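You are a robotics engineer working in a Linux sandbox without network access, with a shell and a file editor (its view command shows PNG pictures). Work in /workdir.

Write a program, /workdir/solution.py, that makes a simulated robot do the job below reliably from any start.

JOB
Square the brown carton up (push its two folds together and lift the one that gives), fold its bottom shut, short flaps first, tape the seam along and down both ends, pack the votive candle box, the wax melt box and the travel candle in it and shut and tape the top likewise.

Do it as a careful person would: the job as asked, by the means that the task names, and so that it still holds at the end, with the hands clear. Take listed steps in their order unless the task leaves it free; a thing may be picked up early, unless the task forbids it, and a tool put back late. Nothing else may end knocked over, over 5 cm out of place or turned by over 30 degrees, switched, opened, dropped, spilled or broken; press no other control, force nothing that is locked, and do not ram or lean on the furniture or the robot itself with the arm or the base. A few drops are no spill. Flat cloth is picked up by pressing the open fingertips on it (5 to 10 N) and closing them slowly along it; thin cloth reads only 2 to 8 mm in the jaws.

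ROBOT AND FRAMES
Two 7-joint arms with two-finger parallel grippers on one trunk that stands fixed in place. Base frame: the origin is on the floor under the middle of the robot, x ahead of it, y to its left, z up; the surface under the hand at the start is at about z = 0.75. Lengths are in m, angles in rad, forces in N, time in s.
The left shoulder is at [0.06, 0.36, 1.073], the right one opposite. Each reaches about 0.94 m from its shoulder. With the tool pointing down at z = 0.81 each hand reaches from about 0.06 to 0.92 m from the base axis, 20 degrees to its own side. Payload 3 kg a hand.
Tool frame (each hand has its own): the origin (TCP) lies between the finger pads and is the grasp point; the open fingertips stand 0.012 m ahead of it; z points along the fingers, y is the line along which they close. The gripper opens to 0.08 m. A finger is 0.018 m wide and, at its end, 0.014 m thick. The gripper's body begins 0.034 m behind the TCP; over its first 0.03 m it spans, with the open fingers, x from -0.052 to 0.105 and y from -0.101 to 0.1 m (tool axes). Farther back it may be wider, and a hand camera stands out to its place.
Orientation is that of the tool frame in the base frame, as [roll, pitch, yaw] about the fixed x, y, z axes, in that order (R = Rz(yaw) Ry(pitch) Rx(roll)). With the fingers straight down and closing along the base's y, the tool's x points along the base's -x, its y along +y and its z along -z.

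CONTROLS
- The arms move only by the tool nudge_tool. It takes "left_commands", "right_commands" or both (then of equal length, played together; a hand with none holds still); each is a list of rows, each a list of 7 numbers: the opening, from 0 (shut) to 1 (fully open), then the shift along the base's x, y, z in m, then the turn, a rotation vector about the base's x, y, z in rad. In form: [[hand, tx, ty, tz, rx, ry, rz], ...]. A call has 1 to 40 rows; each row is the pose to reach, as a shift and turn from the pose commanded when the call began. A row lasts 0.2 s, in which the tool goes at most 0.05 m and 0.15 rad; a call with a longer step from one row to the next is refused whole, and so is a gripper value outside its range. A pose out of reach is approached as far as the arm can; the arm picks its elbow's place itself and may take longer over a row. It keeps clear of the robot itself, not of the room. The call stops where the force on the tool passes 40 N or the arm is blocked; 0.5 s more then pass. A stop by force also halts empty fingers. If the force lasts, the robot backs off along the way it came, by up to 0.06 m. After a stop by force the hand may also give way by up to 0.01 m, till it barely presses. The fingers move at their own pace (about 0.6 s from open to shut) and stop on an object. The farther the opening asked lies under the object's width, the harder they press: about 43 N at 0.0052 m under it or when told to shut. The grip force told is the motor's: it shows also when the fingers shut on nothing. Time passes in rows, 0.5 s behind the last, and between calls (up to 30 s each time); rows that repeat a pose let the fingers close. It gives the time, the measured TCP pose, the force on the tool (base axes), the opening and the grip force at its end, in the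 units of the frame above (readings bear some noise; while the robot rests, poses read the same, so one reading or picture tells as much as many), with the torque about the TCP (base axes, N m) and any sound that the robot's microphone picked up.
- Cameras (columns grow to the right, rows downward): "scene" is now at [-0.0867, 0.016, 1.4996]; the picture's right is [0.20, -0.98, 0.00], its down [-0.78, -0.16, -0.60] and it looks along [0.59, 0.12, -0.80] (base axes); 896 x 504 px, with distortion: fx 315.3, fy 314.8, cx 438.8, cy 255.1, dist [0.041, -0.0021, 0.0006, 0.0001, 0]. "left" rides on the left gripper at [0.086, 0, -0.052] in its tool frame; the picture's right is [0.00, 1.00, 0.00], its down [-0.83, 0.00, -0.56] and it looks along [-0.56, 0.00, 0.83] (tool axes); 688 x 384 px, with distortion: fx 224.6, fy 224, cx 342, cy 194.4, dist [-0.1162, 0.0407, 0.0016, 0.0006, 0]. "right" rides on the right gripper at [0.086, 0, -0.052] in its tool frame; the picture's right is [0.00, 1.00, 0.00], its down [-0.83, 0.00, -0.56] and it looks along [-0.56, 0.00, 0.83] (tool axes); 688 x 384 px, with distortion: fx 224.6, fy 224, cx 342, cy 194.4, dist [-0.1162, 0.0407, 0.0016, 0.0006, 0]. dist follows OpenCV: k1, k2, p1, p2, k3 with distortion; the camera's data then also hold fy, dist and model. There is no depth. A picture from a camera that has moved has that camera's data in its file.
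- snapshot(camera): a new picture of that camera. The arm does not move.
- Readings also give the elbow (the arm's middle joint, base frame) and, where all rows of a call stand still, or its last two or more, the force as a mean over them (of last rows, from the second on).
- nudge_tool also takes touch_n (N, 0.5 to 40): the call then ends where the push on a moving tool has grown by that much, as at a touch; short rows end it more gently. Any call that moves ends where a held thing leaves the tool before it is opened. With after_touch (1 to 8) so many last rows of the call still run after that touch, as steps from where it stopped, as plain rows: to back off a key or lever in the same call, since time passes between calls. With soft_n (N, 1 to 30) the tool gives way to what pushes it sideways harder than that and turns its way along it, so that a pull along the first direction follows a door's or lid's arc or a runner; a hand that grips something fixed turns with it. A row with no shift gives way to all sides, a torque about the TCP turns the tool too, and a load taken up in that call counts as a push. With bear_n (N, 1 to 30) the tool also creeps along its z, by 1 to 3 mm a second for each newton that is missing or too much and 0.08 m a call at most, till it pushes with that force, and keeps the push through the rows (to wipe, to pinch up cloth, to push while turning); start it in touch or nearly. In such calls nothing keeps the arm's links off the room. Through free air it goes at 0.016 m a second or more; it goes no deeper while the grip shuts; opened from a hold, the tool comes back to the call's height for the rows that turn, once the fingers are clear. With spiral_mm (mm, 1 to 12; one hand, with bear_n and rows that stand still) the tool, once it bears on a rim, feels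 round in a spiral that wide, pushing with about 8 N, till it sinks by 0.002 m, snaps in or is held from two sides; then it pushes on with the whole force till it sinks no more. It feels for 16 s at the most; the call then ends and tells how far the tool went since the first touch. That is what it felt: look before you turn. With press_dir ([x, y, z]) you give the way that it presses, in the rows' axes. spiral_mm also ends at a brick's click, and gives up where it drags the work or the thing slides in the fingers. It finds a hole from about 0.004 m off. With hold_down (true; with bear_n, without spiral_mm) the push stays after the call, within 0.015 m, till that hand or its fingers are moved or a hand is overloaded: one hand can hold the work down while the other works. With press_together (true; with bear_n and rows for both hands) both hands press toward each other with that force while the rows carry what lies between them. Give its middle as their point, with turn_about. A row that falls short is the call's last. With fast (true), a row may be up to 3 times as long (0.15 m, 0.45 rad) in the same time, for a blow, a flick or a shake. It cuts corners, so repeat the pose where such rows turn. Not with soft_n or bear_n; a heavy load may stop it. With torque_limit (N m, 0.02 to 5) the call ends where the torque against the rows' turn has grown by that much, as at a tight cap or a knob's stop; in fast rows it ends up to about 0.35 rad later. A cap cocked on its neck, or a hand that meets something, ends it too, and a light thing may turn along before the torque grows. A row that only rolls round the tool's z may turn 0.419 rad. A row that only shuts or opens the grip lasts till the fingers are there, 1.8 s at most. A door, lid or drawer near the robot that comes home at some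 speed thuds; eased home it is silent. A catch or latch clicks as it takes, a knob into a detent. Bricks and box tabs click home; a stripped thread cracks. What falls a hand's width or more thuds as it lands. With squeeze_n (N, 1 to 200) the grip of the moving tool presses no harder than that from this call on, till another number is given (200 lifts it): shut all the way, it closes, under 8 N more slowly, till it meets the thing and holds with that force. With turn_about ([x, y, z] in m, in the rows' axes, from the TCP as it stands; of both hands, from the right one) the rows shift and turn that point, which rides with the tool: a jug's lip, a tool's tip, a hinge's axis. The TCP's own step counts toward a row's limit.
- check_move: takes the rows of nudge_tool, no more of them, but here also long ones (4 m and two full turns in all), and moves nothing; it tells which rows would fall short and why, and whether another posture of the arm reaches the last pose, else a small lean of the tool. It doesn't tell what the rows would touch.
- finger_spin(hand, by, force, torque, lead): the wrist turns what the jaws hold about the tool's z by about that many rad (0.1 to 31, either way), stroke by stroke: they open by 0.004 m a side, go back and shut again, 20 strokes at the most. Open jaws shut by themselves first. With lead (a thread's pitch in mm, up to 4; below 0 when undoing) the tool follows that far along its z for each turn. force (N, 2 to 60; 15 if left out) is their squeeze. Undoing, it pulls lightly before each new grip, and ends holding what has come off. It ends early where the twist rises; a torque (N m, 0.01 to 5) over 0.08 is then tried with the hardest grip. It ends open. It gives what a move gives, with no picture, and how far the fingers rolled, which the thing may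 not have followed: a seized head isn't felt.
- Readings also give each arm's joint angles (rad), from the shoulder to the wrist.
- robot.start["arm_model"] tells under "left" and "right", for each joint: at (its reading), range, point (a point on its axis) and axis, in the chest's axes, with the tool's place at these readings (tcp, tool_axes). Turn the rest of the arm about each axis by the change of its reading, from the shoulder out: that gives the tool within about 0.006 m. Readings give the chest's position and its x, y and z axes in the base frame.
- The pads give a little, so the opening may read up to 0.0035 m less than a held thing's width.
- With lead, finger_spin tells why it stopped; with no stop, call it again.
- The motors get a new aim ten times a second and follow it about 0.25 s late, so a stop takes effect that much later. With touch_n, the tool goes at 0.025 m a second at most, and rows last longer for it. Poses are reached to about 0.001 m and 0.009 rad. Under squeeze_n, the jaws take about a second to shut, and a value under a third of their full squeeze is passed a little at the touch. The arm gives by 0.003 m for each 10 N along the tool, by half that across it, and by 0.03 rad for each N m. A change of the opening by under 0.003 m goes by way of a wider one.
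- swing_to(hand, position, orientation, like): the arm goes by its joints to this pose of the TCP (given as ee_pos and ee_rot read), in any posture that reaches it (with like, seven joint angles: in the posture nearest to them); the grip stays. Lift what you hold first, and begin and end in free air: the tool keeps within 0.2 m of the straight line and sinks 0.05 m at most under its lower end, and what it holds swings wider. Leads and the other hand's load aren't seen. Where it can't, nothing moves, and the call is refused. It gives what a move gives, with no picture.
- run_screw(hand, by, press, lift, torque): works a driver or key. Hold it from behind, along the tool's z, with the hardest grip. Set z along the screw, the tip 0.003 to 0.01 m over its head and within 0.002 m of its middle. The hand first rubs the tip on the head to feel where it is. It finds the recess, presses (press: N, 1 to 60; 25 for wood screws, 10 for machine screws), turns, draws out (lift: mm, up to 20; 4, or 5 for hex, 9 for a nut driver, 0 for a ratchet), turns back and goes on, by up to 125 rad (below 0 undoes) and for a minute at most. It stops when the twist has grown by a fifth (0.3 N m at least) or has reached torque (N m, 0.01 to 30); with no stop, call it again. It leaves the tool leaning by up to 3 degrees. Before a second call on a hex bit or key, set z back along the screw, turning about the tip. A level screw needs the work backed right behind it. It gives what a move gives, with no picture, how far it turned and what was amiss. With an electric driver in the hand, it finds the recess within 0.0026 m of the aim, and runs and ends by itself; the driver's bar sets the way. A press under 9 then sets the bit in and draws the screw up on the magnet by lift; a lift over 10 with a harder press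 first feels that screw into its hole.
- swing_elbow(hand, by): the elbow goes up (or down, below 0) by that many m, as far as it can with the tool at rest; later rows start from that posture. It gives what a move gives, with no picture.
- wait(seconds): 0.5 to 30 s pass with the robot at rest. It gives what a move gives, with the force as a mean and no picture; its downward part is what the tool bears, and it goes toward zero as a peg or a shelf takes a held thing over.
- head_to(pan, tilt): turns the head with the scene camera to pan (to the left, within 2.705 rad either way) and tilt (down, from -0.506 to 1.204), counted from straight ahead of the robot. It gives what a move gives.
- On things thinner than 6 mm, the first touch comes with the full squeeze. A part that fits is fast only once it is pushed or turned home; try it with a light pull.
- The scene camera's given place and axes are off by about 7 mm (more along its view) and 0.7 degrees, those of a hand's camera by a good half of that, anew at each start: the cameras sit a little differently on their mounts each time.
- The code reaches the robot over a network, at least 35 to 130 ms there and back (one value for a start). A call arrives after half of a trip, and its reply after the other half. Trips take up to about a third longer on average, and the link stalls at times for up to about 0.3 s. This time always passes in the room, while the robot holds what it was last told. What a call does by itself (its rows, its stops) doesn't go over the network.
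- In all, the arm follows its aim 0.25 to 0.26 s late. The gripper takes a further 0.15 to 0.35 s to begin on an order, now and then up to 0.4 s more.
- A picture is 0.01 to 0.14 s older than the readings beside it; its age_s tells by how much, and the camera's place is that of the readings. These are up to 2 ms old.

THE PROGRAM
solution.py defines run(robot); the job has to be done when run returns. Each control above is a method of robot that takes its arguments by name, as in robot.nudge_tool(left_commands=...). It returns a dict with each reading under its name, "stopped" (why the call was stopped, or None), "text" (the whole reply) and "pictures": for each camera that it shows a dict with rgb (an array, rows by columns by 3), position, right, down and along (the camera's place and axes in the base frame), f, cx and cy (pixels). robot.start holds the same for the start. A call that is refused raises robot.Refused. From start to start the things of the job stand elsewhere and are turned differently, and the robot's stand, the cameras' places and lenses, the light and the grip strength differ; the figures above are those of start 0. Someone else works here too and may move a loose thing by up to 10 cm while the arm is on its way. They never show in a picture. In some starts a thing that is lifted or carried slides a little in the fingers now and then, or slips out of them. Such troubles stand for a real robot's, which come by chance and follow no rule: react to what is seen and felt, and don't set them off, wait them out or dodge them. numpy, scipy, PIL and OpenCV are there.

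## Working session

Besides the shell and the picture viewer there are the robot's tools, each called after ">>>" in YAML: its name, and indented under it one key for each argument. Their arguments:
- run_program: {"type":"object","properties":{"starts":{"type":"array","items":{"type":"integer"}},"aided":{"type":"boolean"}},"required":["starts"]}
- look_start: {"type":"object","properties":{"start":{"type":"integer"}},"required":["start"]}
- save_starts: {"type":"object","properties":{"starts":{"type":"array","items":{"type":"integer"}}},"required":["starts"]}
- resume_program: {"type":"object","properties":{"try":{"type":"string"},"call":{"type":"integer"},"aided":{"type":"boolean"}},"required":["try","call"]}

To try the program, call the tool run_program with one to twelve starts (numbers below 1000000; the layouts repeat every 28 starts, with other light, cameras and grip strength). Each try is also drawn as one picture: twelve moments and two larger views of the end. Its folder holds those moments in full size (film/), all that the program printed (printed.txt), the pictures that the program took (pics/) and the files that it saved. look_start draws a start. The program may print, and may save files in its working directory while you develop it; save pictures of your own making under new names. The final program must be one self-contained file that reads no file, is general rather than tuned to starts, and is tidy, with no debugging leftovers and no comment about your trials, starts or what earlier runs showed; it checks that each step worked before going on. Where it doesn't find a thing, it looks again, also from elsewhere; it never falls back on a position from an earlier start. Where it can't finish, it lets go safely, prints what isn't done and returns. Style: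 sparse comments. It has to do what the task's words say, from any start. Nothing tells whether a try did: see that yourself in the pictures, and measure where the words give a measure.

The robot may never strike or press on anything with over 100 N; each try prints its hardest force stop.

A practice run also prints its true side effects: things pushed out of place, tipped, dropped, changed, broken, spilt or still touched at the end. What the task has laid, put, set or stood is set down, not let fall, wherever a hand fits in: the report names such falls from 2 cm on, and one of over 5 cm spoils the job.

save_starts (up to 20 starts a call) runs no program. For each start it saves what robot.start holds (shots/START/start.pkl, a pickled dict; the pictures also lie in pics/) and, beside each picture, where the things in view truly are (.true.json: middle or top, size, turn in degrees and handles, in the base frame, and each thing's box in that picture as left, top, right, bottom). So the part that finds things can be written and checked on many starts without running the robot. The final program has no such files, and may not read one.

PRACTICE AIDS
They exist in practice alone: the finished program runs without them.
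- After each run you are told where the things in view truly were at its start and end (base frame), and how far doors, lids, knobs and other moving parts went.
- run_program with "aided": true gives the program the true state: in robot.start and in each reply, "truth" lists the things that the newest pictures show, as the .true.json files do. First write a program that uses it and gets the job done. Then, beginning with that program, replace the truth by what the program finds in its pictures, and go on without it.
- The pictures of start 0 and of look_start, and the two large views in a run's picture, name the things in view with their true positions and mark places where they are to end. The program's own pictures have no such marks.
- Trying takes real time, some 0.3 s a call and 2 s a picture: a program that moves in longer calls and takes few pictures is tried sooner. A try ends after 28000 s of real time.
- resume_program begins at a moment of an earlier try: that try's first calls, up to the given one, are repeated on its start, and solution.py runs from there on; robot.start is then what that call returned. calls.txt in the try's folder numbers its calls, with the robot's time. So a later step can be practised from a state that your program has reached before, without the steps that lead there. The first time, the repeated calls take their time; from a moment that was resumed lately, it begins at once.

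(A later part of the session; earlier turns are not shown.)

```bash
cd /workdir; cat src/j_job.py
```

```text
class Job:
    def __init__(self, robot):
        self.rig = Rig(robot)
        self.eyes = Eyes(self.rig)
        self.planner = self.site = self.turning = self.needed = self.folding = self.home = None

    def see(self, stance, guess, **flaps):
        values = self.eyes.see_carton(stance, guess, **flaps)
        if values is None:
            raise Failed('the carton does not stand as it should')
        return values

    def plan(self):
        self.planner = planner = Planner(self.rig, self.eyes.table)
        self.site, closing = planner.work_site()
        self.turning, turning = planner.turning_site(self.site, planner.hindering(closing))
        self.needed = np.vstack([closing, turning, swept(gun_ways(self.eyes.at['tape gun']))])
        print('site', self.site, 'turning', self.turning)  # DEV

    def pick(self, goods, height, ways_from):
        """Grips one of the goods after a last look at it, and lifts it to a height."""
        rig, eyes, name = self.rig, self.eyes, goods.name
        for _ in range(5):
            way = rig.enter(ways_from(eyes.at[name]), (name, 'carton'))
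            side = way.side
            if eyes.locate(name, eyes.look(side, 'scene')) > 0.012:
                continue
            f = eyes.at[name]
            path = goods.visit(f, way.style, 0.1)
            rig.go({side: path[:3]}, step=0.025)
            if not rig.move({side: path[3:]}, step=0.01, touch_n=4):
                rig.set_grip(side, 0)
                rig.go({side: [raised(path[3], 0.02)]}, step=0.01)
                state(rig, f'picked {name} {rig.width(side):.4f} {way.side} {np.round(way.style, 1)}')  # DEV
                if abs(rig.width(side) - goods.wide) < 0.005:
                    eyes.forget(name)
                    rig.go({side: goods.visit(f, way.style, height)[2::-1]}, step=0.03)
                    return way
                rig.go({side: path[3:]}, step=0.01)
                rig.set_grip(side, way.opening)
            rig.go({side: path[2::-1]}, step=0.025)
            eyes.locate(name, eyes.look(side, 'scene'))
        raise Failed(f'the {name} could not be gripped')

    def park(self, name, needed):
        rig, eyes, goods = self.rig, self.eyes, Carrying(name, self.eyes.table)
        height = 0.08 if rig.room['carton'][0].half[2] < 0.02 else 0.21
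        start = eyes.at[name]
        end = self.planner.parking(name, start, self.site, needed, height)
        print('park', name, start, end)  # DEV
        way = self.pick(goods, height, lambda f: goods.moving_ways(f, end, height))
        side, path = way.side, goods.setting(end, way.style, height)
        rig.go({side: path[:3] + [raised(path[3], 0.01)]}, step=0.03)
        rig.move({side: [raised(path[3], -0.001)]}, step=0.004)
        rig.set_grip(side, way.opening)
        rig.go({side: goods.setting(end, way.style, 0.1)[2::-1]}, step=0.025)
        eyes.note(name, end)
        eyes.locate(name, eyes.look(side, 'scene'))

    def clear(self, needed):
        for _ in range(6):
            names = self.planner.hindering(needed)
            if not names:
                return
            self.park(names[0], needed)
        raise Failed('the goods could not be put out of the way')

    def lay_flat(self):
        """Clears the way and slides the flat carton to where it can be squared."""
        eyes, planner, goal = self.eyes, self.planner, None
        for _ in range(7):
            if goal is None:
                goal, balls = planner.squaring_site(eyes.carton, self.turning, planner.hindering(self.needed))
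                print('flat', eyes.carton, 'to', goal)  # DEV
                self.clear(np.vstack([self.needed, balls]))
                eyes.see_flat()
            flat = eyes.carton
            off = np.linalg.norm(flat.o - goal.o) + 0.17 * abs(wrap(flat.yaw - goal.yaw))
            if off < 0.03 and min(self.rig.choose(Squaring(flat).ways(side))[0] for side in SIDES) > 0.05:
                return
            route = planner.drag_route(flat, goal) if off > 0.004 else None
            if route is None or planner.hindering(carried(LYING, route[len(route) // 3:])):
                goal = None
            else:
                self.drag(strokes_of(route)[0])
        raise Failed('the flat carton could not be laid ready')

    def drag(self, stroke):
        rig = self.rig
        ways = self.planner.drag_hands(stroke, ('carton',))[1]
        rig.enter_both(ways[:1], ways[1:])
        rig.go({way.side: [raised(way.poses[1], 0.02), raised(way.poses[1], 0.004)] for way in ways}, step=0.02)
        gone = rig.bear(dict.fromkeys(SIDES, -EZ), 4, 0.016)
        state(rig, f'pressed {gone}')  # DEV
        rig.go({way.side: [raised(pose, 0.004 - gone[way.side]) for pose in way.poses[2:-1]] for way in ways}, step=0.012)
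        state(rig, 'dragged')  # DEV
        rig.go({way.side: [raised(way.poses[-2], 0.01), way.poses[-1]] for way in ways}, step=0.03)
        self.eyes.note_carton('flat', stroke[-1])
        self.eyes.see_flat()

    def square(self):
        rig, f = self.rig, self.eyes.carton
        moves = Squaring(f)
        lean = rig.enter_both(*map(moves.ways, SIDES))[0].style
        rig.go({side: [raised(moves.beside(side, 0.008), 0.025)] for side in SIDES}, step=0.03)
        rig.go({side: [moves.beside(side, 0.008), moves.beside(side, 0.0)] for side in SIDES}, step=0.005)
        rig.bear({side: -OUT[side] * f.y for side in SIDES}, 21, 0.025)
        left, right = (rig.pose(side) for side in SIDES)
        moves.gives = f.local(right[0] + right[1] @ vec(0, -0.04, TIP))[1]
        moves.long = f.local(left[0])[1] - 0.009 - moves.gives - 0.14
        moves.pushed = {side: OUT[side] * (rig.pose(side)[0] - rig.aimed[side][0]) @ f.y for side in SIDES}
        state(rig, f'pushed {moves.gives:.4f} {moves.long:.4f}')  # DEV
        if abs(moves.long - 0.2) > 0.008:
            raise Failed('the hands did not meet the two folds')
        for first, last in ((2, 25), (25, 60), (60, 85)):
            rig.go({side: [moves.opening(side, a, lean) for a in arc(first, last, 3)[1:]] for side in SIDES}, step=0.008)
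            state(rig, f'opened {last}')  # DEV
        rig.go({'left': [rig.shifted('left', f.y * 0.02 + EZ * 0.01), rig.shifted('left', f.y * 0.07 + EZ * 0.14)]}, step=0.03)

        def round_from(pose, first, angle, by=0.0):
            return pose[0] + 0.14 * f.R @ vec(0, np.cos(first * DEG) - np.cos(angle * DEG), np.sin(angle * DEG) - np.sin(first * DEG)) + by, pose[1]

        rig.go({'right': [round_from(rig.aimed['right'], 81.5, a) for a in arc(84, 134, 3)]}, step=0.01)
        rig.wait(2)
        state(rig, 'creased')  # DEV
        easing = [round_from(rig.pose('right'), 135, a, np.interp(a, [100, 135], [0.007, 0]) * EZ - np.interp(a, [100, 120], [0.005, 0]) * f.y)
                  for a in arc(132, 80, 3)]
        rig.go({'right': easing + [(easing[-1][0] - f.y * 0.03 + EZ * 0.03, easing[-1][1])]}, step=0.01)
        if abs(self.see('tube', f.moved(0, 0.005))[0]) > 10:
            raise Failed('the carton did not stay square')

    def tip(self, stance, end, result):
        rig, f = self.rig, self.eyes.carton
        moves = Tipping(stance, f, end)
        style = {way.side: way.style for way in rig.enter_both(*map(moves.ways, SIDES))}

        def poses(*at):
            return {side: [moves.pose(side, style[side], *where) for where in at] for side in SIDES}

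        rig.go(poses((0, 0.014, 0.02), (0, 0.012), (0, 0.003)), step=0.02)
        gap, shift = 0.003, 0.0
        for _ in range(8):
            pushes = [OUT[side] * rig.force(side) @ f.y for side in SIDES]
            if np.mean(pushes) > 6.5:
                break
            gap -= min(0.003, (9 - np.mean(pushes)) * GIVE)
            rig.go(poses((0, gap)), step=0.003)
        else:
            raise Failed('the hands did not meet the carton')
        state(rig, f'clasped {gap:.4f} {list(style.values())}')  # DEV
        rig.go({side: moves.carry(side, style[side], gap) for side in SIDES}, step=0.015, angle=0.08)
        state(rig, 'carried')  # DEV
        rig.go(poses((1, gap)), step=0.003)
        state(rig, 'set down')  # DEV
        rig.go(poses((1, gap + 0.003), (1, 0.012)), step=0.005)
        rig.go(poses((1, 0.03, 0.09)))
        self.see(result, end.moved(yaw=np.pi / 2 * (stance == 'tube')))

    def carry_by_flap(self, ways, stance):
        rig = self.rig
        way = rig.enter(ways)
        side = way.side
        rig.go({side: way.poses[1:2]}, step=0.02)
        rig.set_grip(side, 0)
        state(rig, f'pinched {side} {rig.width(side):.4f}')  # DEV
        if rig.width(side) > 0.001:
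            rig.go({side: way.poses[2:-2]}, step=0.012, angle=0.08)
            rig.go({side: way.poses[-2:-1]}, step=0.004)
            state(rig, 'moved')  # DEV
        rig.set_grip(side, 0.5)
        rig.go({side: [raised(rig.aimed[side], 0.055)]})
        self.see(stance, self.site)

    def crease_shorts(self, folding, crease):
        rig = self.rig
        side = rig.enter(folding.short_ways()).side
        for end in (1, -1):
            def at(angle, force=None):
                return folding.short(side, end, angle, force)
            rig.go({side: [raised(at(0, 0), 0.02), at(0, -9)]}, step=0.03)
            rig.go({side: [at(0)]}, step=0.002)
            state(rig, 'on short')  # DEV
            rig.go({side: [at(a) for a in arc(0, crease)]}, step=0.01)
            state(rig, 'short')  # DEV
            rig.go({side: [at(a, 0) for a in arc(crease, 60, 12)] + [raised(at(60, 0), 0.055)]})

    def shut_longs(self, folding):
        """Ends with the left fingertips across the seam."""
        rig, f = self.rig, folding.f
        lean = rig.enter(folding.hold_ways()).style
        rig.go({'left': [folding.hold(lean, 0.052)]}, step=0.02)
        rig.go({'left': [folding.hold(lean)]}, step=0.004)
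        rig.enter(folding.right_ways(), beside=True)
        state(rig, 'held')  # DEV
        rig.go({'right': [folding.right(0, -9)]}, step=0.01)
        rig.go({'right': [folding.right(a) for a in arc(0, 45)]}, step=0.005)
        state(rig, 'right 45')  # DEV
        rig.go({'left': [folding.hold(lean, 0.02)]}, step=0.01)
        rig.go({'left': [(folding.hold(lean, 0.095)[0] + f.y * 0.005, leaning(f.y, max(10, lean) * DEG))]}, step=0.02)
        rig.go({'right': [folding.right(a) for a in arc(45, 90)]}, step=0.01)
        state(rig, 'right 90')  # DEV
        rig.go({'right': [folding.right(a, 0) for a in arc(90, 45, 12)] + [folding.right_face(45, 0.008)]}, step=0.01)
        rig.go({'right': [folding.right_face(a, -0.002) for a in arc(50, 90)] + [folding.right_face(90, -0.004)]}, step=0.01)
        state(rig, 'right shut')  # DEV
        style = rig.enter(folding.left_ways(), beside=True).style
        rig.go({'left': [folding.left(style, 0, -9)]}, step=0.01)
        rig.go({'left': [folding.left(style, a) for a in arc(0, 90)] + [(*folding.left(style, 90), 0.22)] * 3}, step=0.005)
        state(rig, 'left shut')  # DEV
        rig.go({'left': [folding.left(style, 90, 20)], 'right': [folding.right_face(90, 0.004)]}, step=0.002)
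        rig.go({'right': [folding.right_face(90, 0.02), raised(rig.shifted('right', -f.y * 0.1), 0.12)]})
        state(rig, 'seam held')  # DEV

    def take_gun(self):
        rig, eyes = self.rig, self.eyes
        for _ in range(5):
            rig.enter(gun_ways(eyes.at['tape gun']), ('tape gun',), beside=True)
            if eyes.locate('tape gun', eyes.look('right', 'scene')) > 0.012:
                continue
            take = gun_grip(eyes.at['tape gun'])
            rig.go({'right': [raised(take, 0.035)]}, step=0.03)
            if not rig.move({'right': [take]}, step=0.01, touch_n=5):
                rig.set_grip('right', 0)
                if abs(rig.width('right') - 0.022) < 0.005:
                    eyes.look('right')  # DEV
                    rig.go({'right': [raised(take, 0.02)]}, step=0.004)
                    rig.go({'right': [raised(take, 0.26)]}, step=0.02)
                    state(rig, f'gun {rig.width("right"):.4f} {rig.now["right_grip_force"]}')  # DEV
                    eyes.look('right')  # DEV
                    rig.load['right'] = (GUN_BALLS,)
                    self.home = eyes.forget('tape gun')
                    return
                rig.set_grip('right', 0.7)
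            rig.go({'right': [raised(take, 0.13)]})
        raise Failed('the tape gun could not be gripped')

    def return_gun(self, home):
        rig, put = self.rig, gun_grip(home)
        rig.enter([Way('right', [raised(put, 0.2), raised(put, 0.01)], 0.0, None, [GUN_BALLS])], (), beside=True)
        self.eyes.look('right')  # DEV
        rig.go({'right': [raised(put, 0.04)]}, step=0.02)
        rig.go({'right': [put]}, step=0.004)
        rig.set_grip('right', 0.7)
        rig.load['right'] = ()
        rig.go({'right': [raised(put, 0.13)]})
        self.eyes.note('tape gun', home)
        self.eyes.locate('tape gun', self.eyes.look('right', 'scene'))

    def tape(self):
        rig, folding, f = self.rig, self.folding, self.folding.f
        moves = Taping(f, folding.rim)
        way = rig.enter(moves.ways(), beside=True)
        (far, near), end, top = way.style, moves.END, moves.top + ROLLER

        def roller(pitch):
            return f.local(rig.aimed['right'][0] - moves.pose(0, 0, pitch)[0] + f.o)

        def rounding(side, x, z, pitches):
            return [moves.pose(x - side * ROLLER * (1 - np.cos(a)), z - ROLLER * (1 - np.sin(a)), pitch)
                    for a, pitch in zip(np.linspace(0, np.pi / 2, 5), np.linspace(*pitches, 5))]

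        rig.wait()
        rest, rig.heard = rig.force('right'), ''
        rig.go({'right': [moves.pose(end + 0.015, moves.low, far)]}, step=0.02)
        state(rig, f'behind {way.style}')  # DEV
        rig.bear({'right': -f.x}, 4.5, 0.03, 0.0006, rest)
        x = roller(far)[0]
        state(rig, f'far wall {x - end:.4f} rest {rest}')  # DEV
        rig.go({'right': rounding(1, x, top - 0.004, (far, moves.TOP))}, step=0.004)
        rig.bear({'right': -EZ}, 7, 0.015, rest=rest)
        z = roller(moves.TOP)[2]
        state(rig, f'top {z - top:.4f} rips {rig.heard.count("rip")}')  # DEV
        rig.go({'right': [moves.pose(0.02, z, moves.TOP)]}, step=0.005)
        state(rig, f'middle rips {rig.heard.count("rip")}')  # DEV
        if 'rip' not in rig.heard:
            raise Failed('the tape did not take')
        rig.go({'left': [rig.shifted('left', EZ * 0.03)]}, step=0.006)
        rig.go({'left': [rig.shifted('left', f.R @ vec(-0.02, 0.1, 0.02))]})
        rig.enter(folding.pin_ways(), beside=True)
        rig.go({'left': [folding.pin(0.004)]}, step=0.012)
        rig.bear({'left': -EZ}, 10, 0.016)
        state(rig, 'pinned')  # DEV
        x = -end + 0.001
        rig.go({'right': [moves.pose(-0.05, z, 65)]}, step=0.005)
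        rig.go({'right': rounding(-1, x, z, (near, near + 4))[::-1]}, step=0.004)
        state(rig, 'rounded')  # DEV
        rig.go({'right': [moves.pose(x, top - 0.022, near)]}, step=0.004)
        x += rig.bear({'right': f.x}, 4.5, 0.025, 0.0005, rest)['right']
        state(rig, f'near wall {x + end:.4f}')  # DEV
        rig.go({'right': [moves.pose(x, moves.low, near)]}, step=0.004)
        state(rig, f'down rips {rig.heard.count("rip")}')  # DEV
        for pitch in range(48, 76, 4):
            rig.go({'right': [moves.cutting(x, pitch)]}, step=0.005)
            if 'snap' in rig.heard:
                break
        state(rig, f'cut {pitch} {"snap" in rig.heard}')  # DEV
        if 'snap' not in rig.heard:
            raise Failed('the tape was not cut')
        rig.go({'right': [rig.shifted('right', -f.x * 0.015)]}, step=0.005)
        rig.go({'right': [moves.pose(-end - 0.02, top + 0.04, pitch)], 'left': [folding.pin(0.05)]}, step=0.02)

    def fold(self, stance):
        self.crease_shorts(Folding(self.eyes.carton, RIM[stance]), 106 if stance == 'inverted' else 103)
        self.see(stance, self.eyes.carton, short=50)

    def shut(self, stance):
        self.folding = folding = Folding(self.eyes.carton, RIM[stance])
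        self.shut_longs(folding)
        self.rig.room['carton'] = [Block(folding.f, both(0.104), both(0.074), (0, folding.rim + CARD / 2))]

    def put_back(self, stance):
        self.return_gun(self.home)
        self.see(stance, self.folding.f, long=90, short=90)

    def swing_longs(self, outward):
        rig, folding = self.rig, Folding(self.eyes.carton, RIM['upright'])
        rig.enter_both(*map(folding.spread_ways if outward else folding.raise_ways, SIDES))
        if outward:
            rig.go({side: [folding.wing(side, 0, -1, 0.01)] for side in SIDES}, step=0.015)
            rig.go({side: [folding.wing(side, a, -1) for a in arc(0, -95)] for side in SIDES}, step=0.01)
            rig.go({side: [folding.wing(side, a, -1) for a in arc(-95, -40, 12)] + [raised(folding.wing(side, -30, -1), 0.08)] for side in SIDES}, step=0.015)
        else:
            rig.go({side: [folding.wing(side, -55, 1, 0.02)] for side in SIDES}, step=0.02)
            rig.go({side: [folding.wing(side, a, 1) for a in arc(-55, 4)] for side in SIDES}, step=0.008)
            rig.go({side: [folding.wing(side, 0, 1, 0.02), raised(folding.wing(side, 0, 1, 0.025), 0.06)] for side in SIDES}, step=0.015)
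        self.see('upright', folding.f, long=-50 * outward)

    def pack(self, name):
        rig, eyes, goods = self.rig, self.eyes, Carrying(name, self.eyes.table)
        eyes.locate(name, eyes.look())
        if rig.choose(goods.packing_ways(eyes.at[name], eyes.carton), (name, 'carton'))[0] < 0.2:
            self.park(name, carried(STANDING, [eyes.carton]))
        side = self.pick(goods, 0.2, lambda f: goods.packing_ways(f, eyes.carton)).side
        over, put = goods.packing(eyes.carton)
        rig.go({side: [over]}, step=0.03)
        rig.go({side: [raised(put, 0.04)]}, step=0.025)
        rig.go({side: [raised(put, 0.012)]}, step=0.007)
        for _ in range(4):
            above = rig.aimed[side][0][2] - put[0][2]
            if above > 0.0005 and rig.force(side)[2] < 20:
                rig.go({side: [rig.shifted(side, -EZ * min(above, 0.004))]})
        state(rig, f'lowered {rig.pose(side)[0][2] - put[0][2]:.4f} {rig.width(side):.4f}')  # DEV
        rig.set_grip(side, (goods.wide + 0.012) / 0.08)
        rig.go({side: [over]}, step=0.025)
        eyes.look(side)  # DEV

    def steps(self):
        eyes = self.eyes
        return [
            ('survey', eyes.survey),
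            ('plan', self.plan),
            ('lay', self.lay_flat),
            ('square', self.square),
            ('stand', lambda: self.tip('tube', self.turning, 'inverted')),
            ('swivel', lambda: self.carry_by_flap(swivel_ways(eyes.carton.moved(yaw=-np.pi / 2), self.site), 'inverted')),
            ('fold1', lambda: self.fold('inverted')),
            ('shut1', lambda: self.shut('inverted')),
            ('gun1', self.take_gun),
            ('tape1', self.tape),
            ('back1', lambda: self.put_back('inverted')),
            ('tip1', lambda: self.tip('inverted', self.turning, 'side')),
            ('tip2', lambda: self.tip('side', self.turning, 'upright')),
            ('home', lambda: self.turning is self.site or self.carry_by_flap(pinch_ways(eyes.carton, self.site, RIM['upright']), 'upright')),
            ('spread', lambda: self.swing_longs(True)),
            *[(name.split()[0], lambda name=name: self.pack(name)) for name in GOODS],
            ('check', lambda: self.see('upright', eyes.carton, long=-55)),
            ('raise', lambda: self.swing_longs(False)),
            ('fold2', lambda: self.fold('upright')),
            ('shut2', lambda: self.shut('upright')),
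            ('gun2', self.take_gun),
            ('tape2', self.tape),
            ('back2', lambda: self.put_back('upright'))]

    def work(self, first='survey', last=None):
        steps = self.steps()
        for name, step in steps[[name for name, _ in steps].index(first):]:
            checkpoint(self, name)  # DEV
            step()
            if name == last:
                break


def run(robot):
    job = Job(robot)
    try:
        job.work()
    except Failed as trouble:
        print('Not done:', trouble)
        note_end(job)  # DEV
```

```bash
cd /workdir; cat src/z_dev.py rs.sh mk.sh
```

```text
np.set_printoptions(precision=4, suppress=True, linewidth=170, legacy='1.25')
import json, pickle
def trace(rig, paths, stopped, options):
    extra = [l[:150] for l in rig.now['text'].split('\n') if l and l.split(':')[0].split('_')[0] not in ('t', 'left', 'right', 'chest position', 'chest axes', 'head pan, tilt', 'stops so far') and 'so far' not in l and 'joints allow' not in l and not l.startswith('stopped') and 'rip' not in l.replace('grip', '')]
    if extra: print('  TEXT', round(rig.now['t']), extra)
    if stopped and not ('touch_n' in options and 'changed' in str(rig.now['stopped'])):
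        print('  STOP', round(rig.now['t'], 1), str(rig.now['stopped'])[:110], [(s, rig.pose(s)[0] - rig.aimed[s][0]) for s in paths])
def note_mark(rig, side, marks):
    if marks[0] < 0.4: print(f'  LOW {rig.now["t"]:.0f} {side} {marks[0]:.2f}', rig.marks[:, 0].round(1) if marks[0] > -9 else '')
def note_swing(rig, side, like):
    d = np.abs(rig.joints(side) - like).max()
    if d > 0.2 or rig.now['stopped']: print('  SWING', side, d.round(2), rig.now['stopped'] or '')
    trace(rig, {}, False, {})
def T(rig): return {t['name']: t for t in rig.now.get('truth', [])}
def state(rig, tag=''):
    o = []
    for n, t in T(rig).items():
        if 'flap' in n: w = n.split(); o.append(f"{w[3][0].upper()}{w[2][0] if w[2] != 'back' else 'k'}{t['now']:.0f}")
        elif 'wall' in n and ('left' in n or 'right' in n): o.append(f"sq{t['now']:.0f}")
    F = lambda v: ','.join(f'{x:.0f}' for x in v + 0.0).replace('-0', '0')
    o = [x for x in o if not (x[0] in 'TB' and abs(float(x[2:])) < 3)]
    if sum(x[0] == 'B' and abs(float(x[2:]) - 90) < 2 for x in o) >= 3: o = [x for x in o if not (x[0] == 'B' and abs(float(x[2:]) - 90) < 2)] + ['B=']
    print(round(rig.now['t']), tag, 'L', F(rig.force('left')), 'R', F(rig.force('right')), ' '.join(sorted(set(o))))
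def audit(rig, rows):
    tr = {}; W = {s: rig.standing(s) for s in SIDES}
    for s in SIDES:
        if s not in rows: tr[s] = rig.joints(s)[None]; continue
        W[s] = W[s]._replace(opening=rows[s][-1][2])
        t, short = rig.arm[s].follow(rig.joints(s)[None], [r[:2] for r in rows[s]]); tr[s] = t[0]
        lim, ag = rig.arm[s].ease(t); who = __import__('sys')._getframe(2); names = [who.f_locals.get('name'), who.f_back.f_locals.get('name'), who.f_back.f_back.f_locals.get('name')]
        bad = [f'{n} {g:.3f}' for n in rig.room if n not in ['carton', 'tape gun'] + names for g in [rig.gaps(W[s], t, [k for k in rig.room if k != n]).min()] if g < -0.002]
        if lim[0] < 0.05 or ag[0] < 0.05 or bad: print(f'  AUDIT {rig.now["t"]:.0f} {s} limit {lim[0]:.2f} agility {ag[0]:.2f}', bad)
    (a, ra), (b, rb) = (rig.body(W[s], tr[s]) for s in SIDES)
    D = np.linalg.norm(a[..., :, None, :] - b[..., None, :, :], axis=-1) - ra[:, None] - rb
    if D.min() < -0.001: print(f'  AUDIT {rig.now["t"]:.0f} apart {D.min():.3f}', np.unravel_index(D.argmin(), D.shape)[1:])
VERBOSE = False
def note_site(f, cost, worst, chosen, rig):
    if VERBOSE: print(f'    {f} cost {cost:.2f} worst {worst:.2f} n {len(chosen)}', chosen[-1].side if chosen else '')
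def explain(rig, ways, ignore):
    o = []
    for w in ways:
        b = hand_balls(w.poses, finger_balls(w.opening), *w.load)
        g = min((clearance(b, bl), n) for n, bl in rig.room.items() if n not in ignore)
        if g[0] < -0.003: o.append(f'{g[1][:4]}{g[0] * 1000:.0f}'); continue
        m, tr = rig.best(w, ignore)
        if m[0] <= -9: o.append('--'); continue
        k = rig.marks[:6, 0].argmin(); c = 'LAKHSN'[k]
        if k == 0: L = rig.arm[w.side].limits; c = 'q' + str(1 + np.minimum(tr[0] - L[:, 0], L[:, 1] - tr[0]).min(0).argmin())
        o.append(f'{max(m[0], -0.9):.1f}{c}')
    return ' '.join(o)
SEEN = {}
def note_snap(rig, reply):
    if SEEN.get('t') != rig.now['t']: SEEN.clear(); SEEN['t'] = rig.now['t']
    SEEN.update({t['name']: t for t in reply.get('truth', [])})
def _err(a, b, period): return f'{1000 * (a.o - b.o)[0]:.0f},{1000 * (a.o - b.o)[1]:.0f},{wrap(a.yaw - b.yaw, period) / DEG:.1f}'
FITS = []
def note_fit(name, fit, mark=None): FITS.append(f'{name[:4]} n{fit.count} a{fit.agree:.2f} f{fit.found:.2f}' + (f' m{mark:.2f}' if mark else ''))
def _fits():
    s = '; '.join(FITS[-3:]); FITS.clear(); return s
def note_thing(rig, name, f):
    t = SEEN.get('red tape gun' if name == 'tape gun' else name) if SEEN.get('t') == rig.now['t'] else None; e = ''
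    if t: e = _err(f, Frame(*t['handles'][0][:2], t['yaw'] * DEG).moved(0.066) if name == 'tape gun' else Frame(*t['centre'][:2], t['yaw'] * DEG), np.pi if name != 'travel candle' else 1e-6)
    if FITS or e: print(f'{rig.now["t"]:.0f} SEE {name[:4]} {f} err {e} [{_fits()}]')
def note_box(rig, stance, f, values):
    W = [SEEN.get('brown carton' + k) for k in ('', ' back wall', ' left wall', ' right wall')]; e = ''
    if stance == 'flat':
        if W[1] and W[2]:
            C, B = np.array(W[1]['pivot'])[:2], np.array(W[2]['pivot'])[:2]; d = unit(C - B)
            e = _err(f, Frame(*(C - d * 0.17 + B + d * 0.03) / 2, np.arctan2(d[1], d[0]) + np.pi / 2), 2 * np.pi)
    else:
        P = [(np.array(a['centre']), np.array(b['centre'])) for a, b in (W[:2], W[2:]) if a and b]
        if P:
            d = max((b - a for a, b in P), key=lambda d: np.hypot(*d[:2]) * (1 + 9 * (np.linalg.norm(d) > 0.17)))
            e = _err(f, Frame(*((P[0][0] + P[0][1]) / 2)[:2], np.arctan2(d[1], d[0])), np.pi / 2)
    rig.now['truth'] = [t for t in SEEN.values() if isinstance(t, dict)]
    print(f'{rig.now["t"]:.0f} SEE {stance} {f} err {e} v', *np.round(np.array(values)[:5] / DEG).astype(int), f'[{_fits()}]', flaps(rig))
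def note_room(eyes):
    print('table', eyes.table, 'leaflets', eyes.leaflets, 'clutter', [(*corners_of(b)[:, :2].min(0).round(2), *corners_of(b)[:, :2].max(0).round(2)) for b in eyes.rig.room['clutter']])
    print('mounts', *[(c.mount * 1000).round().astype(int) for c in eyes.cameras.values()])
def note_end(job):
    import traceback; print(*[f'{f.name}:{f.lineno}' for f in traceback.extract_tb(__import__('sys').exc_info()[2])][1:], _fits())
    job.eyes.look()
def flaps(rig):
    o = []
    for n, t in T(rig).items():
        if 'flap' in n: w = n.split(); o.append(f"{w[3][0].upper()}{w[2][0] if w[2] != 'back' else 'k'}{t['now']:.0f}")
        elif 'wall' in n and ('left' in n or 'right' in n): o.append(f"sq{t['now']:.0f}")
    o = [x for x in o if not (x[0] in 'TB' and abs(float(x[2:])) < 3)]
    if sum(x[0] == 'B' and abs(float(x[2:]) - 90) < 2 for x in o) >= 3: o = [x for x in o if not (x[0] == 'B' and abs(float(x[2:]) - 90) < 2)] + ['B=']
    return ' '.join(sorted(set(o)))
def state(rig, tag=''):
    F = lambda v: ','.join(f'{x:.0f}' for x in v + 0.0).replace('-0', '0')
    print(round(rig.now['t']), tag, 'L', F(rig.force('left')), 'R', F(rig.force('right')), flaps(rig))
class Counted:
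    def __init__(s, robot, n=0): s._r, s.n = robot, n
    def __getattr__(s, k):
        v = getattr(s._r, k)
        if k in ('start', 'Refused'): return v
        def call(**a):
            s.n += 1
            return v(**a)
        return call
def _freeze(o, memo):
    if type(o).__name__ in ('Job', 'Rig', 'Eyes', 'Planner', 'Arm', 'Frame', 'Block', 'Camera', 'Folding', 'Cloud'):
        if id(o) not in memo:
            memo[id(o)] = r = {'__class': type(o).__name__}
            r.update({k: _freeze(v, memo) for k, v in vars(o).items() if k not in ('robot', 'models', 'views', 'pictures')})
        return memo[id(o)]
    if isinstance(o, dict): return {k: _freeze(v, memo) for k, v in o.items() if k != 'pictures'}
    if isinstance(o, (list, tuple)): return (list if isinstance(o, list) else tuple)(_freeze(v, memo) for v in o)
    return o
def _thaw(o, memo):
    if isinstance(o, dict) and '__class' in o:
        if id(o) not in memo:
            memo[id(o)] = r = object.__new__(globals()[o['__class']])
            vars(r).update({k: _thaw(v, memo) for k, v in o.items() if k != '__class'})
        return memo[id(o)]
    if isinstance(o, dict): return {k: _thaw(v, memo) for k, v in o.items()}
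    if isinstance(o, (list, tuple)): return type(o)(_thaw(v, memo) for v in o)
    return o
def checkpoint(job, name):
    n = getattr(job.rig.robot, 'n', -1)
    print(f'== {name} call {n} t {job.rig.now["t"]:.0f}')
    pickle.dump((n, _freeze(job, {})), open(f'ck_{name}.pkl', 'wb'))
def restore(data, robot):
    n, frozen = pickle.loads(data); job = _thaw(frozen, {})
    job.rig.robot = Counted(robot, n); fresh = Eyes(job.rig); job.eyes.models, job.eyes.views = fresh.models, []
    vars(job.rig).setdefault('planned', dict.fromkeys(SIDES))
    for k, v in vars(fresh).items(): vars(job.eyes).setdefault(k, v)
    return job
_print = print; LOG = []
def guarded(job, work):
    global print
    log = open('log.txt', 'w')
    def print(*a):
        LOG.append(' '.join(map(str, a))); _print(*a, file=log, flush=True)
    try: work(); print('DONE')
    except Failed as trouble:
        print('Not done:', trouble); note_end(job)
    checkpoint(job, 'end')
    _print(*[l[:150] for l in LOG[:-4] if l.startswith(('  TEXT', '  STOP', '  AUDIT', '  RETRY')) and 'snap' not in l][-6:], *[l[:150] for l in LOG[-4:-1]], sep='\n')
def run(robot):
    job = Job(Counted(robot)); guarded(job, job.work)
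JOB = []
def drift(rig):
    t = T(rig); W = [t.get('brown carton' + k) for k in ('', ' back wall', ' left wall', ' right wall')]
    P = [(np.array(a['centre']), np.array(b['centre'])) for a, b in (W[:2], W[2:]) if a and b]
    if not P or not JOB or JOB[0].eyes.carton is None: return ''
    d = max((b - a for a, b in P), key=lambda d: np.hypot(*d[:2]) * (1 + 9 * (np.linalg.norm(d) > 0.17)))
    return '@' + _err(Frame(*((P[0][0] + P[0][1]) / 2)[:2], np.arctan2(d[1], d[0])), JOB[0].eyes.carton, np.pi / 2)
def state(rig, tag=''):
    F = lambda v: ','.join(f'{x:.0f}' for x in v + 0.0).replace('-0', '0')
    print(round(rig.now['t']), tag, 'L', F(rig.force('left')), 'R', F(rig.force('right')), flaps(rig), drift(rig))
_checkpoint = checkpoint
def checkpoint(job, name):
    JOB[:] = [job]; _checkpoint(job, name)
#!/bin/bash
# rs.sh TRY STEP [LAST] [extra.py]: builds solution.py that goes on from a checkpoint
cd /workdir; python3 - "$@" <<'P'
import sys,base64,zlib,pickle
t,step=sys.argv[1:3]; last=sys.argv[3] if len(sys.argv)>3 and sys.argv[3]!='-' else None
d=open(f'runs/{t}/ck_{step}.pkl','rb').read()
print('call',pickle.loads(d)[0])
extra=open(sys.argv[4]).read() if len(sys.argv)>4 else f"def go(job): job.work({step!r}, {last!r})\n"
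open('exp/resume.py','w').write(f"import base64, zlib\nCK = zlib.decompress(base64.b64decode({base64.b64encode(zlib.compress(d))!r}))\n{extra}\ndef run(robot):\n    job = restore(CK, robot); guarded(job, lambda: go(job))\n")
P
./mk.sh exp/resume.py
#!/bin/bash
# mk.sh exp.py : builds solution.py from the sources and an experiment
cd /workdir; cat src/[a-y]_*.py src/z_dev.py "$@" > solution.py; python3 -m py_compile solution.py
```

```bash
cd /workdir; cat runs/050_start7/log.txt | cut -c1-190; ls runs/050_start7 runs/050_start7/pics | tr '\n' ' ' | cut -c1-3000
```

```text
== survey call 0 t 0
13 SEE tape (0.6191, -0.2362, -0.3) err -8,-1,-0.3 [wax  n47 a0.71 f0.60 m0.87; trav n36 a0.69 f0.69 m0.93; all n1893 a0.93 f0.88]
13 SEE voti (0.6691, 0.3356, 16.0) err -1,-0,-1.0 []
13 SEE wax  (0.4459, 0.3199, 152.8) err -1,-1,-0.2 []
13 SEE trav (0.5296, 0.4432, 2.6) err -1,-1,-0.0 []
13 SEE flat (0.4817, 0.0840, 4.8) err -1,-1,0.2 v [] sq2
table (0.3506, 0.5987, 0.5) leaflets [(0.7362, 0.0821, -0.5), (0.7448, -0.6769, -1.5)] clutter [(0.42, -0.91, 0.53, -0.57), (0.57, -0.91, 0.69, -0.56), (0.46, -0.54, 0.65, -0.43)]
mounts [ 2  6 -8  1  8  5] [-1  0 -2  2 -3 -1] [ 0 -3  2 -7  1 -1]
== plan call 5 t 13
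site (0.5100, 0.0850, 3.0) turning (0.5100, 0.0850, 3.0)
== lay call 5 t 13
flat (0.4817, 0.0840, 4.8) to (0.4817, 0.0840, 4.8)
43 SEE flat (0.4817, 0.0849, 4.8) err -1,-0,0.2 v [flat n542 a0.90 f0.82] sq2
== square call 10 t 43
58 pushed -0.1700 0.1999 L -3,20,2 R 1,-20,4 sq2 @1,-1,0.4
61 opened 25 L -2,11,-1 R 1,-12,3 sq26 @3,-29,0.1
64 opened 60 L 0,2,1 R 0,-3,1 sq57 @4,-45,0.3
66 opened 85 L -2,12,9 R 0,-11,11 sq80 @2,-16,0.3
75 creased L -1,0,0 R 0,-3,12 sq135 @-3,44,0.4
85 SEE tube (0.4821, 0.0800, 5.1) err -0,-1,0.0 v 4 -7 4 -2 -1 [tube n281 a0.84 f0.57] sq86
== stand call 32 t 85
106 clasped -0.0034 [(-32, 52), (-32, 52)] L -1,9,0 R 3,-8,2 sq90 @-0,1,-0.0
111 carried L 0,7,1 R -1,-9,-1 sq90 @28,6,-2.8
112 set down L -1,9,0 R 1,-8,1 sq90 @28,5,-2.0
130 SEE inverted (0.5099, 0.0850, 92.9) err -0,-0,0.1 v 0 1 1 0 0 [inve n251 a0.85 f0.57] sq90
== swivel call 54 t 130
144 pinched right 0.0031 L 0,-1,0 R 0,0,0 sq88 @-0,-3,-0.1
151 moved L 0,0,0 R 0,0,0 sq84 @7,-1,-0.1
158 SEE inverted (0.5157, 0.0828, 2.8) err -1,-1,0.0 v 6 1 2 0 2 [inve n219 a0.85 f0.44] sq84
== fold1 call 70 t 158
166 on short L 0,1,5 R -1,0,0 sq84 @1,1,-0.0
170 short L -2,0,2 R 0,0,0 Br104 sq87 @5,-2,-1.1
175 on short L 1,-1,6 R 0,0,0 Br53 sq87 @3,-2,-1.1
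179 short L 1,-1,3 R 1,0,1 Bl106 Br63 sq87 @0,3,-1.7
185 SEE inverted (0.5151, 0.0850, 1.1) err -1,-1,-0.1 v 3 -1 1 50 50 [inve n244 a0.82 f0.45] Bl54 Br53 sq87
== shut1 call 85 t 185
197 held L 0,0,4 R -1,1,0 Bl92 Br91 sq87 @10,2,-0.8
202 right 45 L -1,1,6 R 1,0,7 Bf43 Bl92 Br91 sq87 @10,2,-0.8
207 right 90 L 0,0,0 R -1,0,19 B= sq87 @10,2,-0.8
212 right shut L 0,0,0 R -2,0,8 B= sq87 @8,2,-0.5
228 left shut L 1,-1,6 R 1,1,8 B= sq87 @8,3,-0.8
230 seam held L -1,0,13 R 0,0,0 B= sq87 @8,3,-0.8
== gun1 call 105 t 230
234 SEE tape (0.6210, -0.2352, 0.1) err -6,-0,0.1 [tape n185 a0.90 f0.88]
244 gun 0.0221 39.6 L -2,0,13 R 0,0,-5 B= @8,3,-3.1
== tape1 call 115 t 244
253 behind (98, 38) L -1,0,13 R 0,0,-3 B= sq87 @8,3,-3.1
254 far wall 0.0079 rest [-0.6  0.2 -4.9] L 0,1,12 R 3,0,-4 B= sq87 @8,3,-3.1
260 top -0.0040 rips 1 L 0,0,13 R 0,0,3 B= sq87 @8,3,-3.1
265 middle rips 4 L 0,0,12 R 1,1,6 B= sq87 @8,3,-3.1
273 pinned L -1,0,8 R 0,0,5 B= sq87 @8,3,-3.1
288 rounded L -2,1,8 R 0,0,-4 B= sq87 @8,3,-3.1
292 near wall 0.0128 L 2,0,7 R -5,-1,-3 B= sq87 @10,2,-2.7
294 down rips 12 L 2,0,9 R -4,1,-2 B= sq87 @10,2,-2.7
  TEXT 298 ['heard: snap']
298 cut 52 True L 1,1,8 R -1,0,-4 B= sq87 @10,2,-2.3
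== back1 call 141 t 301
311 SEE tape (0.6208, -0.2347, -0.2) err -6,-1,-0.2 [tape n193 a0.91 f0.90]
317 SEE inverted (0.5251, 0.0868, 1.0) err 0,-0,0.2 v 2 90 92 90 89 [inve n312 a0.86 f0.61] B= sq87
== tip1 call 154 t 317
339 clasped -0.0043 [(55, 52), (55, 52)] L 0,7,1 R 0,-6,0 B= sq87 @1,0,0.1
344 carried L 0,8,-1 R 0,-8,-1 B= sq87 @-15,-3,2.2
345 set down L 1,11,3 R -1,-6,5 B= sq87 @-15,-1,2.2
358 SEE side (0.5092, 0.0819, 2.8) err 0,-2,0.4 v -4 1 1 0 0 [side n233 a0.86 f0.59] B= sq87
== tip2 call 174 t 358
378 clasped -0.0023 [(62, 52), (62, 52)] L -2,6,1 R 0,-8,0 B= Tf3 Tk3 sq87 @0,-2,-1.6
383 carried L -2,7,-2 R 2,-6,1 B= Tf4 Tk4 sq87 @0,2,2.4
384 set down L -1,6,-1 R 1,-5,3 B= Tf4 Tk4 sq87 @0,2,2.4
397 SEE upright (0.5098, 0.0829, 2.6) err 0,-1,0.1 v -2 2 3 1 0 [upri n268 a0.87 f0.67] B= sq87
== home call 192 t 397
== spread call 192 t 397
416 SEE upright (0.5089, 0.0838, 2.5) err -0,-1,-0.0 v -2 -47 -47 1 -1 [upri n272 a0.87 f0.61] B= Tf-46 Tk-47 sq87
== votive call 204 t 416
416 SEE voti (0.6693, 0.3362, 16.1) err -1,0,-0.9 [voti n51 a0.89 f0.67]
421 SEE voti (0.6688, 0.3357, 16.7) err -1,-0,-0.3 [voti n109 a0.98 f0.97]
428 picked votive candle box 0.0455 left [0 0 0] L 0,1,-1 R 0,0,1 B= Tf-46 Tk-47 sq87 @0,1,0.0
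438 lowered 0.0069 0.0455 L -1,0,14 R 0,1,0 B= Tf-73 Tk-72 sq87 @0,1,0.0
== wax call 224 t 442
442 SEE wax  (0.4448, 0.3187, 152.9) err -2,-2,-0.1 [wax  n60 a0.95 f0.48; wax  n62 a0.98 f0.49 m0.47]
446 SEE wax  (0.4462, 0.3204, 153.0) err -1,-1,-0.0 [wax  n111 a0.97 f0.97]
453 picked wax melt box 0.0494 left [3.1 0.  0. ] L 0,0,-1 R 1,0,0 B= Tf-46 Tk-47 sq87 @0,1,0.0
462 lowered 0.0039 0.0494 L -1,0,11 R 0,0,0 B= Tf-63 Tk-64 sq87 @0,1,0.0
== travel call 244 t 467
467 SEE trav (0.5291, 0.4429, 2.6) err -2,-1,0.0 [trav n86 a0.98 f0.86]
478 SEE trav (0.5299, 0.4439, 2.6) err -1,-0,-0.0 [trav n83 a0.88 f0.86]
485 picked travel candle 0.0539 left [5.5 0.  0. ] L 0,0,-1 R 0,0,0 B= Tf-46 Tk-47 sq87 @0,1,0.0
496 lowered 0.0072 0.0539 L -1,-1,13 R 0,0,1 B= Tf-73 Tk-69 sq87 @0,1,0.0
== check call 264 t 501
505 SEE upright (0.5083, 0.0841, 2.4) err -1,-0,-0.2 v -2 -45 -47 0 0 [upri n288 a0.86 f0.66] B= Tf-46 Tk-47 sq87
== raise call 269 t 505
519 SEE upright (0.5082, 0.0840, 2.6) err -0,-0,0.3 v -2 -14 -14 1 0 [upri n256 a0.89 f0.66] B= Tf-16 Tk-16 sq87
== fold2 call 279 t 519
525 on short L 1,1,7 R 1,0,0 B= Tf-16 Tk-16 sq87 @1,0,-0.3
530 short L -2,0,3 R 0,-1,0 B= Tf-16 Tk-16 Tl103 sq87 @1,1,0.2
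535 on short L 0,2,7 R 0,-1,0 B= Tf-16 Tk-16 Tl52 sq87 @1,1,0.3
539 short L 2,0,3 R 0,0,0 B= Tf-16 Tk-16 Tl61 Tr103 sq87 @2,-1,1.1
543 SEE upright (0.5085, 0.0826, 3.6) err -1,0,0.2 v -3 -15 -15 50 50 [upri n321 a0.80 f0.70] B= Tf-16 Tk-16 Tl52 Tr52 sq87
== shut2 call 293 t 543
557 held L -1,0,6 R 0,0,0 B= Tf-16 Tk-16 Tl92 Tr92 sq87 @1,-0,-0.2
562 right 45 L -1,0,4 R 0,0,-1 B= Tf-16 Tk-16 Tl92 Tr92 sq87 @1,-0,-0.2
567 right 90 L -1,0,0 R 4,-2,14 B= Tf-8 Tk-16 Tl89 Tr56 sq87 @0,-0,-0.2
572 right shut L -1,0,0 R 3,0,8 B= Tf-17 Tk-16 Tl84 Tr55 sq87 @-2,1,-0.2
  STOP 587.5 stopped in row 34 (left hand): the force on the tool passed its limit at 43 N (the readings are from after the [('left', array([0.0029, 0.0074, 0.0216]))]
Not done: a move was stopped
work:1872 <lambda>:1863 shut:1802 shut_longs:1702 go:340 
== end call 316 t 588
runs/050_start7: calls.txt ck_back1.pkl ck_check.pkl ck_end.pkl ck_fold1.pkl ck_fold2.pkl ck_gun1.pkl ck_home.pkl ck_lay.pkl ck_plan.pkl ck_raise.pkl ck_shut1.pkl ck_shut2.pkl ck_spread.pkl ck_square.pkl ck_stand.pkl ck_survey.pkl ck_swivel.pkl ck_tape1.pkl ck_tip1.pkl ck_tip2.pkl ck_travel.pkl ck_votive.pkl ck_wax.pkl film film.png log.txt pics printed.txt solution.py  runs/050_start7/pics: 000_left.json 000_left.png 000_right.json 000_right.png 000_scene.json 000_scene.png 004_scene.json 004_scene.png 005_left.json 005_left.png 006_right.json 006_right.png 010_scene.json 010_scene.png 011_left.json 011_left.png 012_right.json 012_right.png 038_scene.json 038_scene.png 039_left.json 039_left.png 040_right.json 040_right.png 066_scene.json 066_scene.png 067_left.json 067_left.png 068_right.json 068_right.png 085_scene.json 085_scene.png 086_left.json 086_left.png 087_right.json 087_right.png 102_scene.json 102_scene.png 103_left.json 103_left.png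 104_right.json 104_right.png 130_right.json 130_right.png 131_scene.json 131_scene.png 135_right.json 135_right.png 138_right.json 138_right.png 170_right.json 170_right.png 176_right.json 176_right.png 177_scene.json 177_scene.png 180_scene.json 180_scene.png 181_left.json 181_left.png 182_right.json 182_right.png 202_scene.json 202_scene.png 203_left.json 203_left.png 204_right.json 204_right.png 221_scene.json 221_scene.png 222_left.json 222_left.png 223_right.json 223_right.png 233_scene.json 233_scene.png 234_left.json 234_left.png 235_right.json 235_right.png 236_scene.json 236_scene.png 237_left.json 237_left.png 238_right.json 238_right.png 240_left.json 240_left.png 241_scene.json 241_scene.png 255_left.json 255_left.png 256_scene.json 256_scene.png 257_left.json 257_left.png 258_right.json 258_right.png 260_left.json 260_left.png 261_scene.json 261_scene.png 275_left.json 275_left.png 276_scene.json 276_scene.png 277_left.json 277_left.png 278_right.json 278_right.png 280_left.json 280_left.png 281_scene.json 281_scene.png 295_left.json 295_left.png 299_scene.json 299_scene.png 300_left.json 300_left.png 301_right.json 301_right.png 309_scene.json 309_scene.png 310_left.json 310_left.png 311_right.json 311_right.png 323_scene.json 323_scene.png 324_left.json 324_left.png 325_right.json 325_right.png 347_scene.json 347_scene.png 348_left.json 348_left.png 349_right.json 349_right.png 
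```

```bash
cd /workdir; grep -n "def fold_long_top" -A45 exp/ops2.py | cut -c1-220; ls exp
```

```text
76:def fold_long_top(rig, f, rim):
77-    def face(a, gap=0.0):
78-        return flap_pose(f.at(0.045, -0.072, rim), -f.y, a * DEG, 0.047, leaning(-f.y, 35 * DEG), gap)
79-    RL = leaning(turn(EZ, 135 * DEG) @ f.x, 30 * DEG)
80-    def left(a, gap=0.0):
81-        return flap_pose(f.at(-0.06, 0.072, rim), f.y, a * DEG, 0.047, leaning(f.y, 35 * DEG), gap)
82-    def edge(a, force=None):
83-        force = np.interp(a, [0, 15, 45, 90], [12, 12, 7, 9]) if force is None else force
84-        return pin_pose(f, edge_point(f.at(-0.06, 0.072, rim), f.y, 0.072, a, force))
85-    hold = placed(f.at(0, 0.045, rim - 0.005), leaning(f.y, 0))
86-    rig.go({'left': [(*raised(hold, 0.095), 1.0)]})
87-    rig.reach('right', [raised(face(-50, 0.03), 0.05), face(-50, 0.03), face(0), face(90)], 0.5)
88-    press = [(*raised(hold, 0.003 + 0.071 * np.cos(a * DEG)), 1.0 - 0.071 * (np.sin(a * DEG) - np.sin(50 * DEG)) / 0.04) for a in (50, 57, 65, 72, 81, 92)]
89-    rig.go({'left': [(*raised(hold, 0.052), 1.0)]}, step=0.01)
90-    rig.go({'left': [hold]}, step=0.004); state(rig, 'held')
91-    rig.go({'right': [face(-50, 0.03), face(-50, 0.005)]}, step=0.01)
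92-    for a, b in ((-50, -20), (-20, 5), (5, 40)):
93-        rig.go({'right': [face(x) for x in arc(a, b)]}, step=0.006); state(rig, f'right {b}')
94-    rig.go({'left': [raised(hold, 0.02)]}, step=0.01); state(rig, 'left up')
95-    rig.go({'left': [placed(f.at(0, 0.05, rim + 0.09), leaning(f.y, 10 * DEG))]}, step=0.02); state(rig, 'left up')
96-    rig.go({'right': [face(x, -0.001) for x in arc(40, 90)] + [face(90, -0.005)]}, step=0.008); state(rig, 'right shut')
97-    rig.reach('left', [raised(left(-50, 0.03), 0.06), left(-50, 0.03), left(0), left(90), raised(edge(45, 0), 0.03), edge(90)], 0.0)
98-    rig.go({'left': [left(-50, 0.03), left(-50, 0.005)]}, step=0.01)
99-    for a, b in ((-50, -20), (-20, 5), (5, 45), (45, 88)):
100-        rig.go({'left': [left(x) for x in arc(a, b)]}, step=0.008); state(rig, f'left {b}')
101-    rig.go({'left': [left(x) for x in arc(88, 15, 12)] + [left(10, 0.01), raised(left(10, 0.01), 0.05)]}, step=0.015); state(rig, 'left off'); snap(rig); snap(rig, 'left')
102-    return edge, face
e1.py
e10.py
e11.py
e2.py
e3.py
e4.py
e5.py
e6.py
e7.py
e8.py
e9.py
ops.py
ops2.py
resume.py
```

```bash
cd /workdir; sed -n '/== gun1/,$p' runs/050_start8/log.txt | cut -c1-250; echo; sed -n '/== gun1/,$p' runs/050_start9/log.txt | cut -c1-250; echo; cat runs/050_start8/printed.txt | tail -30 | cut -c1-400; tail -12 runs/050_start8/calls.txt | cut -c1-250
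```

```text
== gun1 call 118 t 254
258 SEE tape (0.6256, -0.1819, 5.1) err -7,0,0.1 [tape n190 a0.94 f0.92]
268 gun 0.0219 28.2 L 1,-2,14 R 1,1,-4 B= sq87 @11,3,-3.8
== tape1 call 128 t 268
276 behind (98, 38) L -1,-1,14 R 2,0,-5 B= sq87 @11,3,-3.8
280 far wall 0.0104 rest [-0.7  0.  -4.4] L -2,0,14 R 3,0,-4 B= sq87 @11,3,-3.8
288 top -0.0074 rips 4 L -2,-1,14 R 6,-1,2 B= sq87 @11,3,-3.8
292 middle rips 5 L 0,0,13 R 1,0,10 B= sq87 @11,3,-3.8
305 pinned L 1,-1,13 R 1,0,12 B= sq87 @11,3,-3.8
319 rounded L -2,-1,15 R 1,0,-5 B= sq87 @11,3,-3.8
323 near wall 0.0149 L 1,-1,14 R -6,0,-2 B= sq87 @12,3,-3.0
326 down rips 13 L 1,-1,14 R -3,1,-5 B= sq87 @12,4,-3.0
  TEXT 328 ['heard: snap']
328 cut 48 True L 0,-1,14 R -3,1,-4 B= sq87 @12,4,-3.0
== back1 call 161 t 331
  STOP 336.9 stopped in row 8 (right hand): the held thing left the tool; the commanded pose is now the measured one [('right', array([-0.0005,  0.0001,  0.0101]))]
Not done: a move was stopped
work:1872 <lambda>:1854 put_back:1806 return_gun:1735 go:340 
== end call 167 t 337

== gun1 call 116 t 260
266 SEE tape (0.4261, -0.2331, 5.2) err -7,-1,0.2 [tape n214 a0.96 f0.93]
276 gun 0.0220 20.5 L -1,-1,17 R 0,-1,-4 B= @4,3,-2.7
== tape1 call 128 t 276
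284 behind (98, 38) L -2,-1,18 R 0,-1,-4 B= sq87 @4,3,-2.7
288 far wall 0.0011 rest [ 0.5  0.2 -4.2] L -2,0,17 R 4,1,-4 B= sq87 @4,3,-2.7
296 top -0.0057 rips 0 L -1,0,16 R 1,0,5 B= sq87 @4,4,-2.7
300 middle rips 0 L -2,0,18 R 5,0,3 B= sq87 @4,4,-2.7
Not done: the tape did not take
work:1872 tape:1770 
== end call 143 t 300

  STOP 336.9 stopped in row 8 (right hand): the held thing left the tool; the commanded pose is now the measured one [('right', array([-0.0005,  0.000
Not done: a move was stopped
work:1872 <lambda>:1854 put_back:1806 return_gun:1735 go:340 
156 322.2 s nudge_tool
157 322.9 s nudge_tool
158 325.8 s nudge_tool
159 327.8 s nudge_tool
160 328.9 s nudge_tool
161 330.8 s nudge_tool
162 334.4 s nudge_tool
163 334.5 s snapshot
164 336.9 s nudge_tool
165 337.0 s snapshot
166 337.1 s snapshot
167 337.3 s snapshot
```

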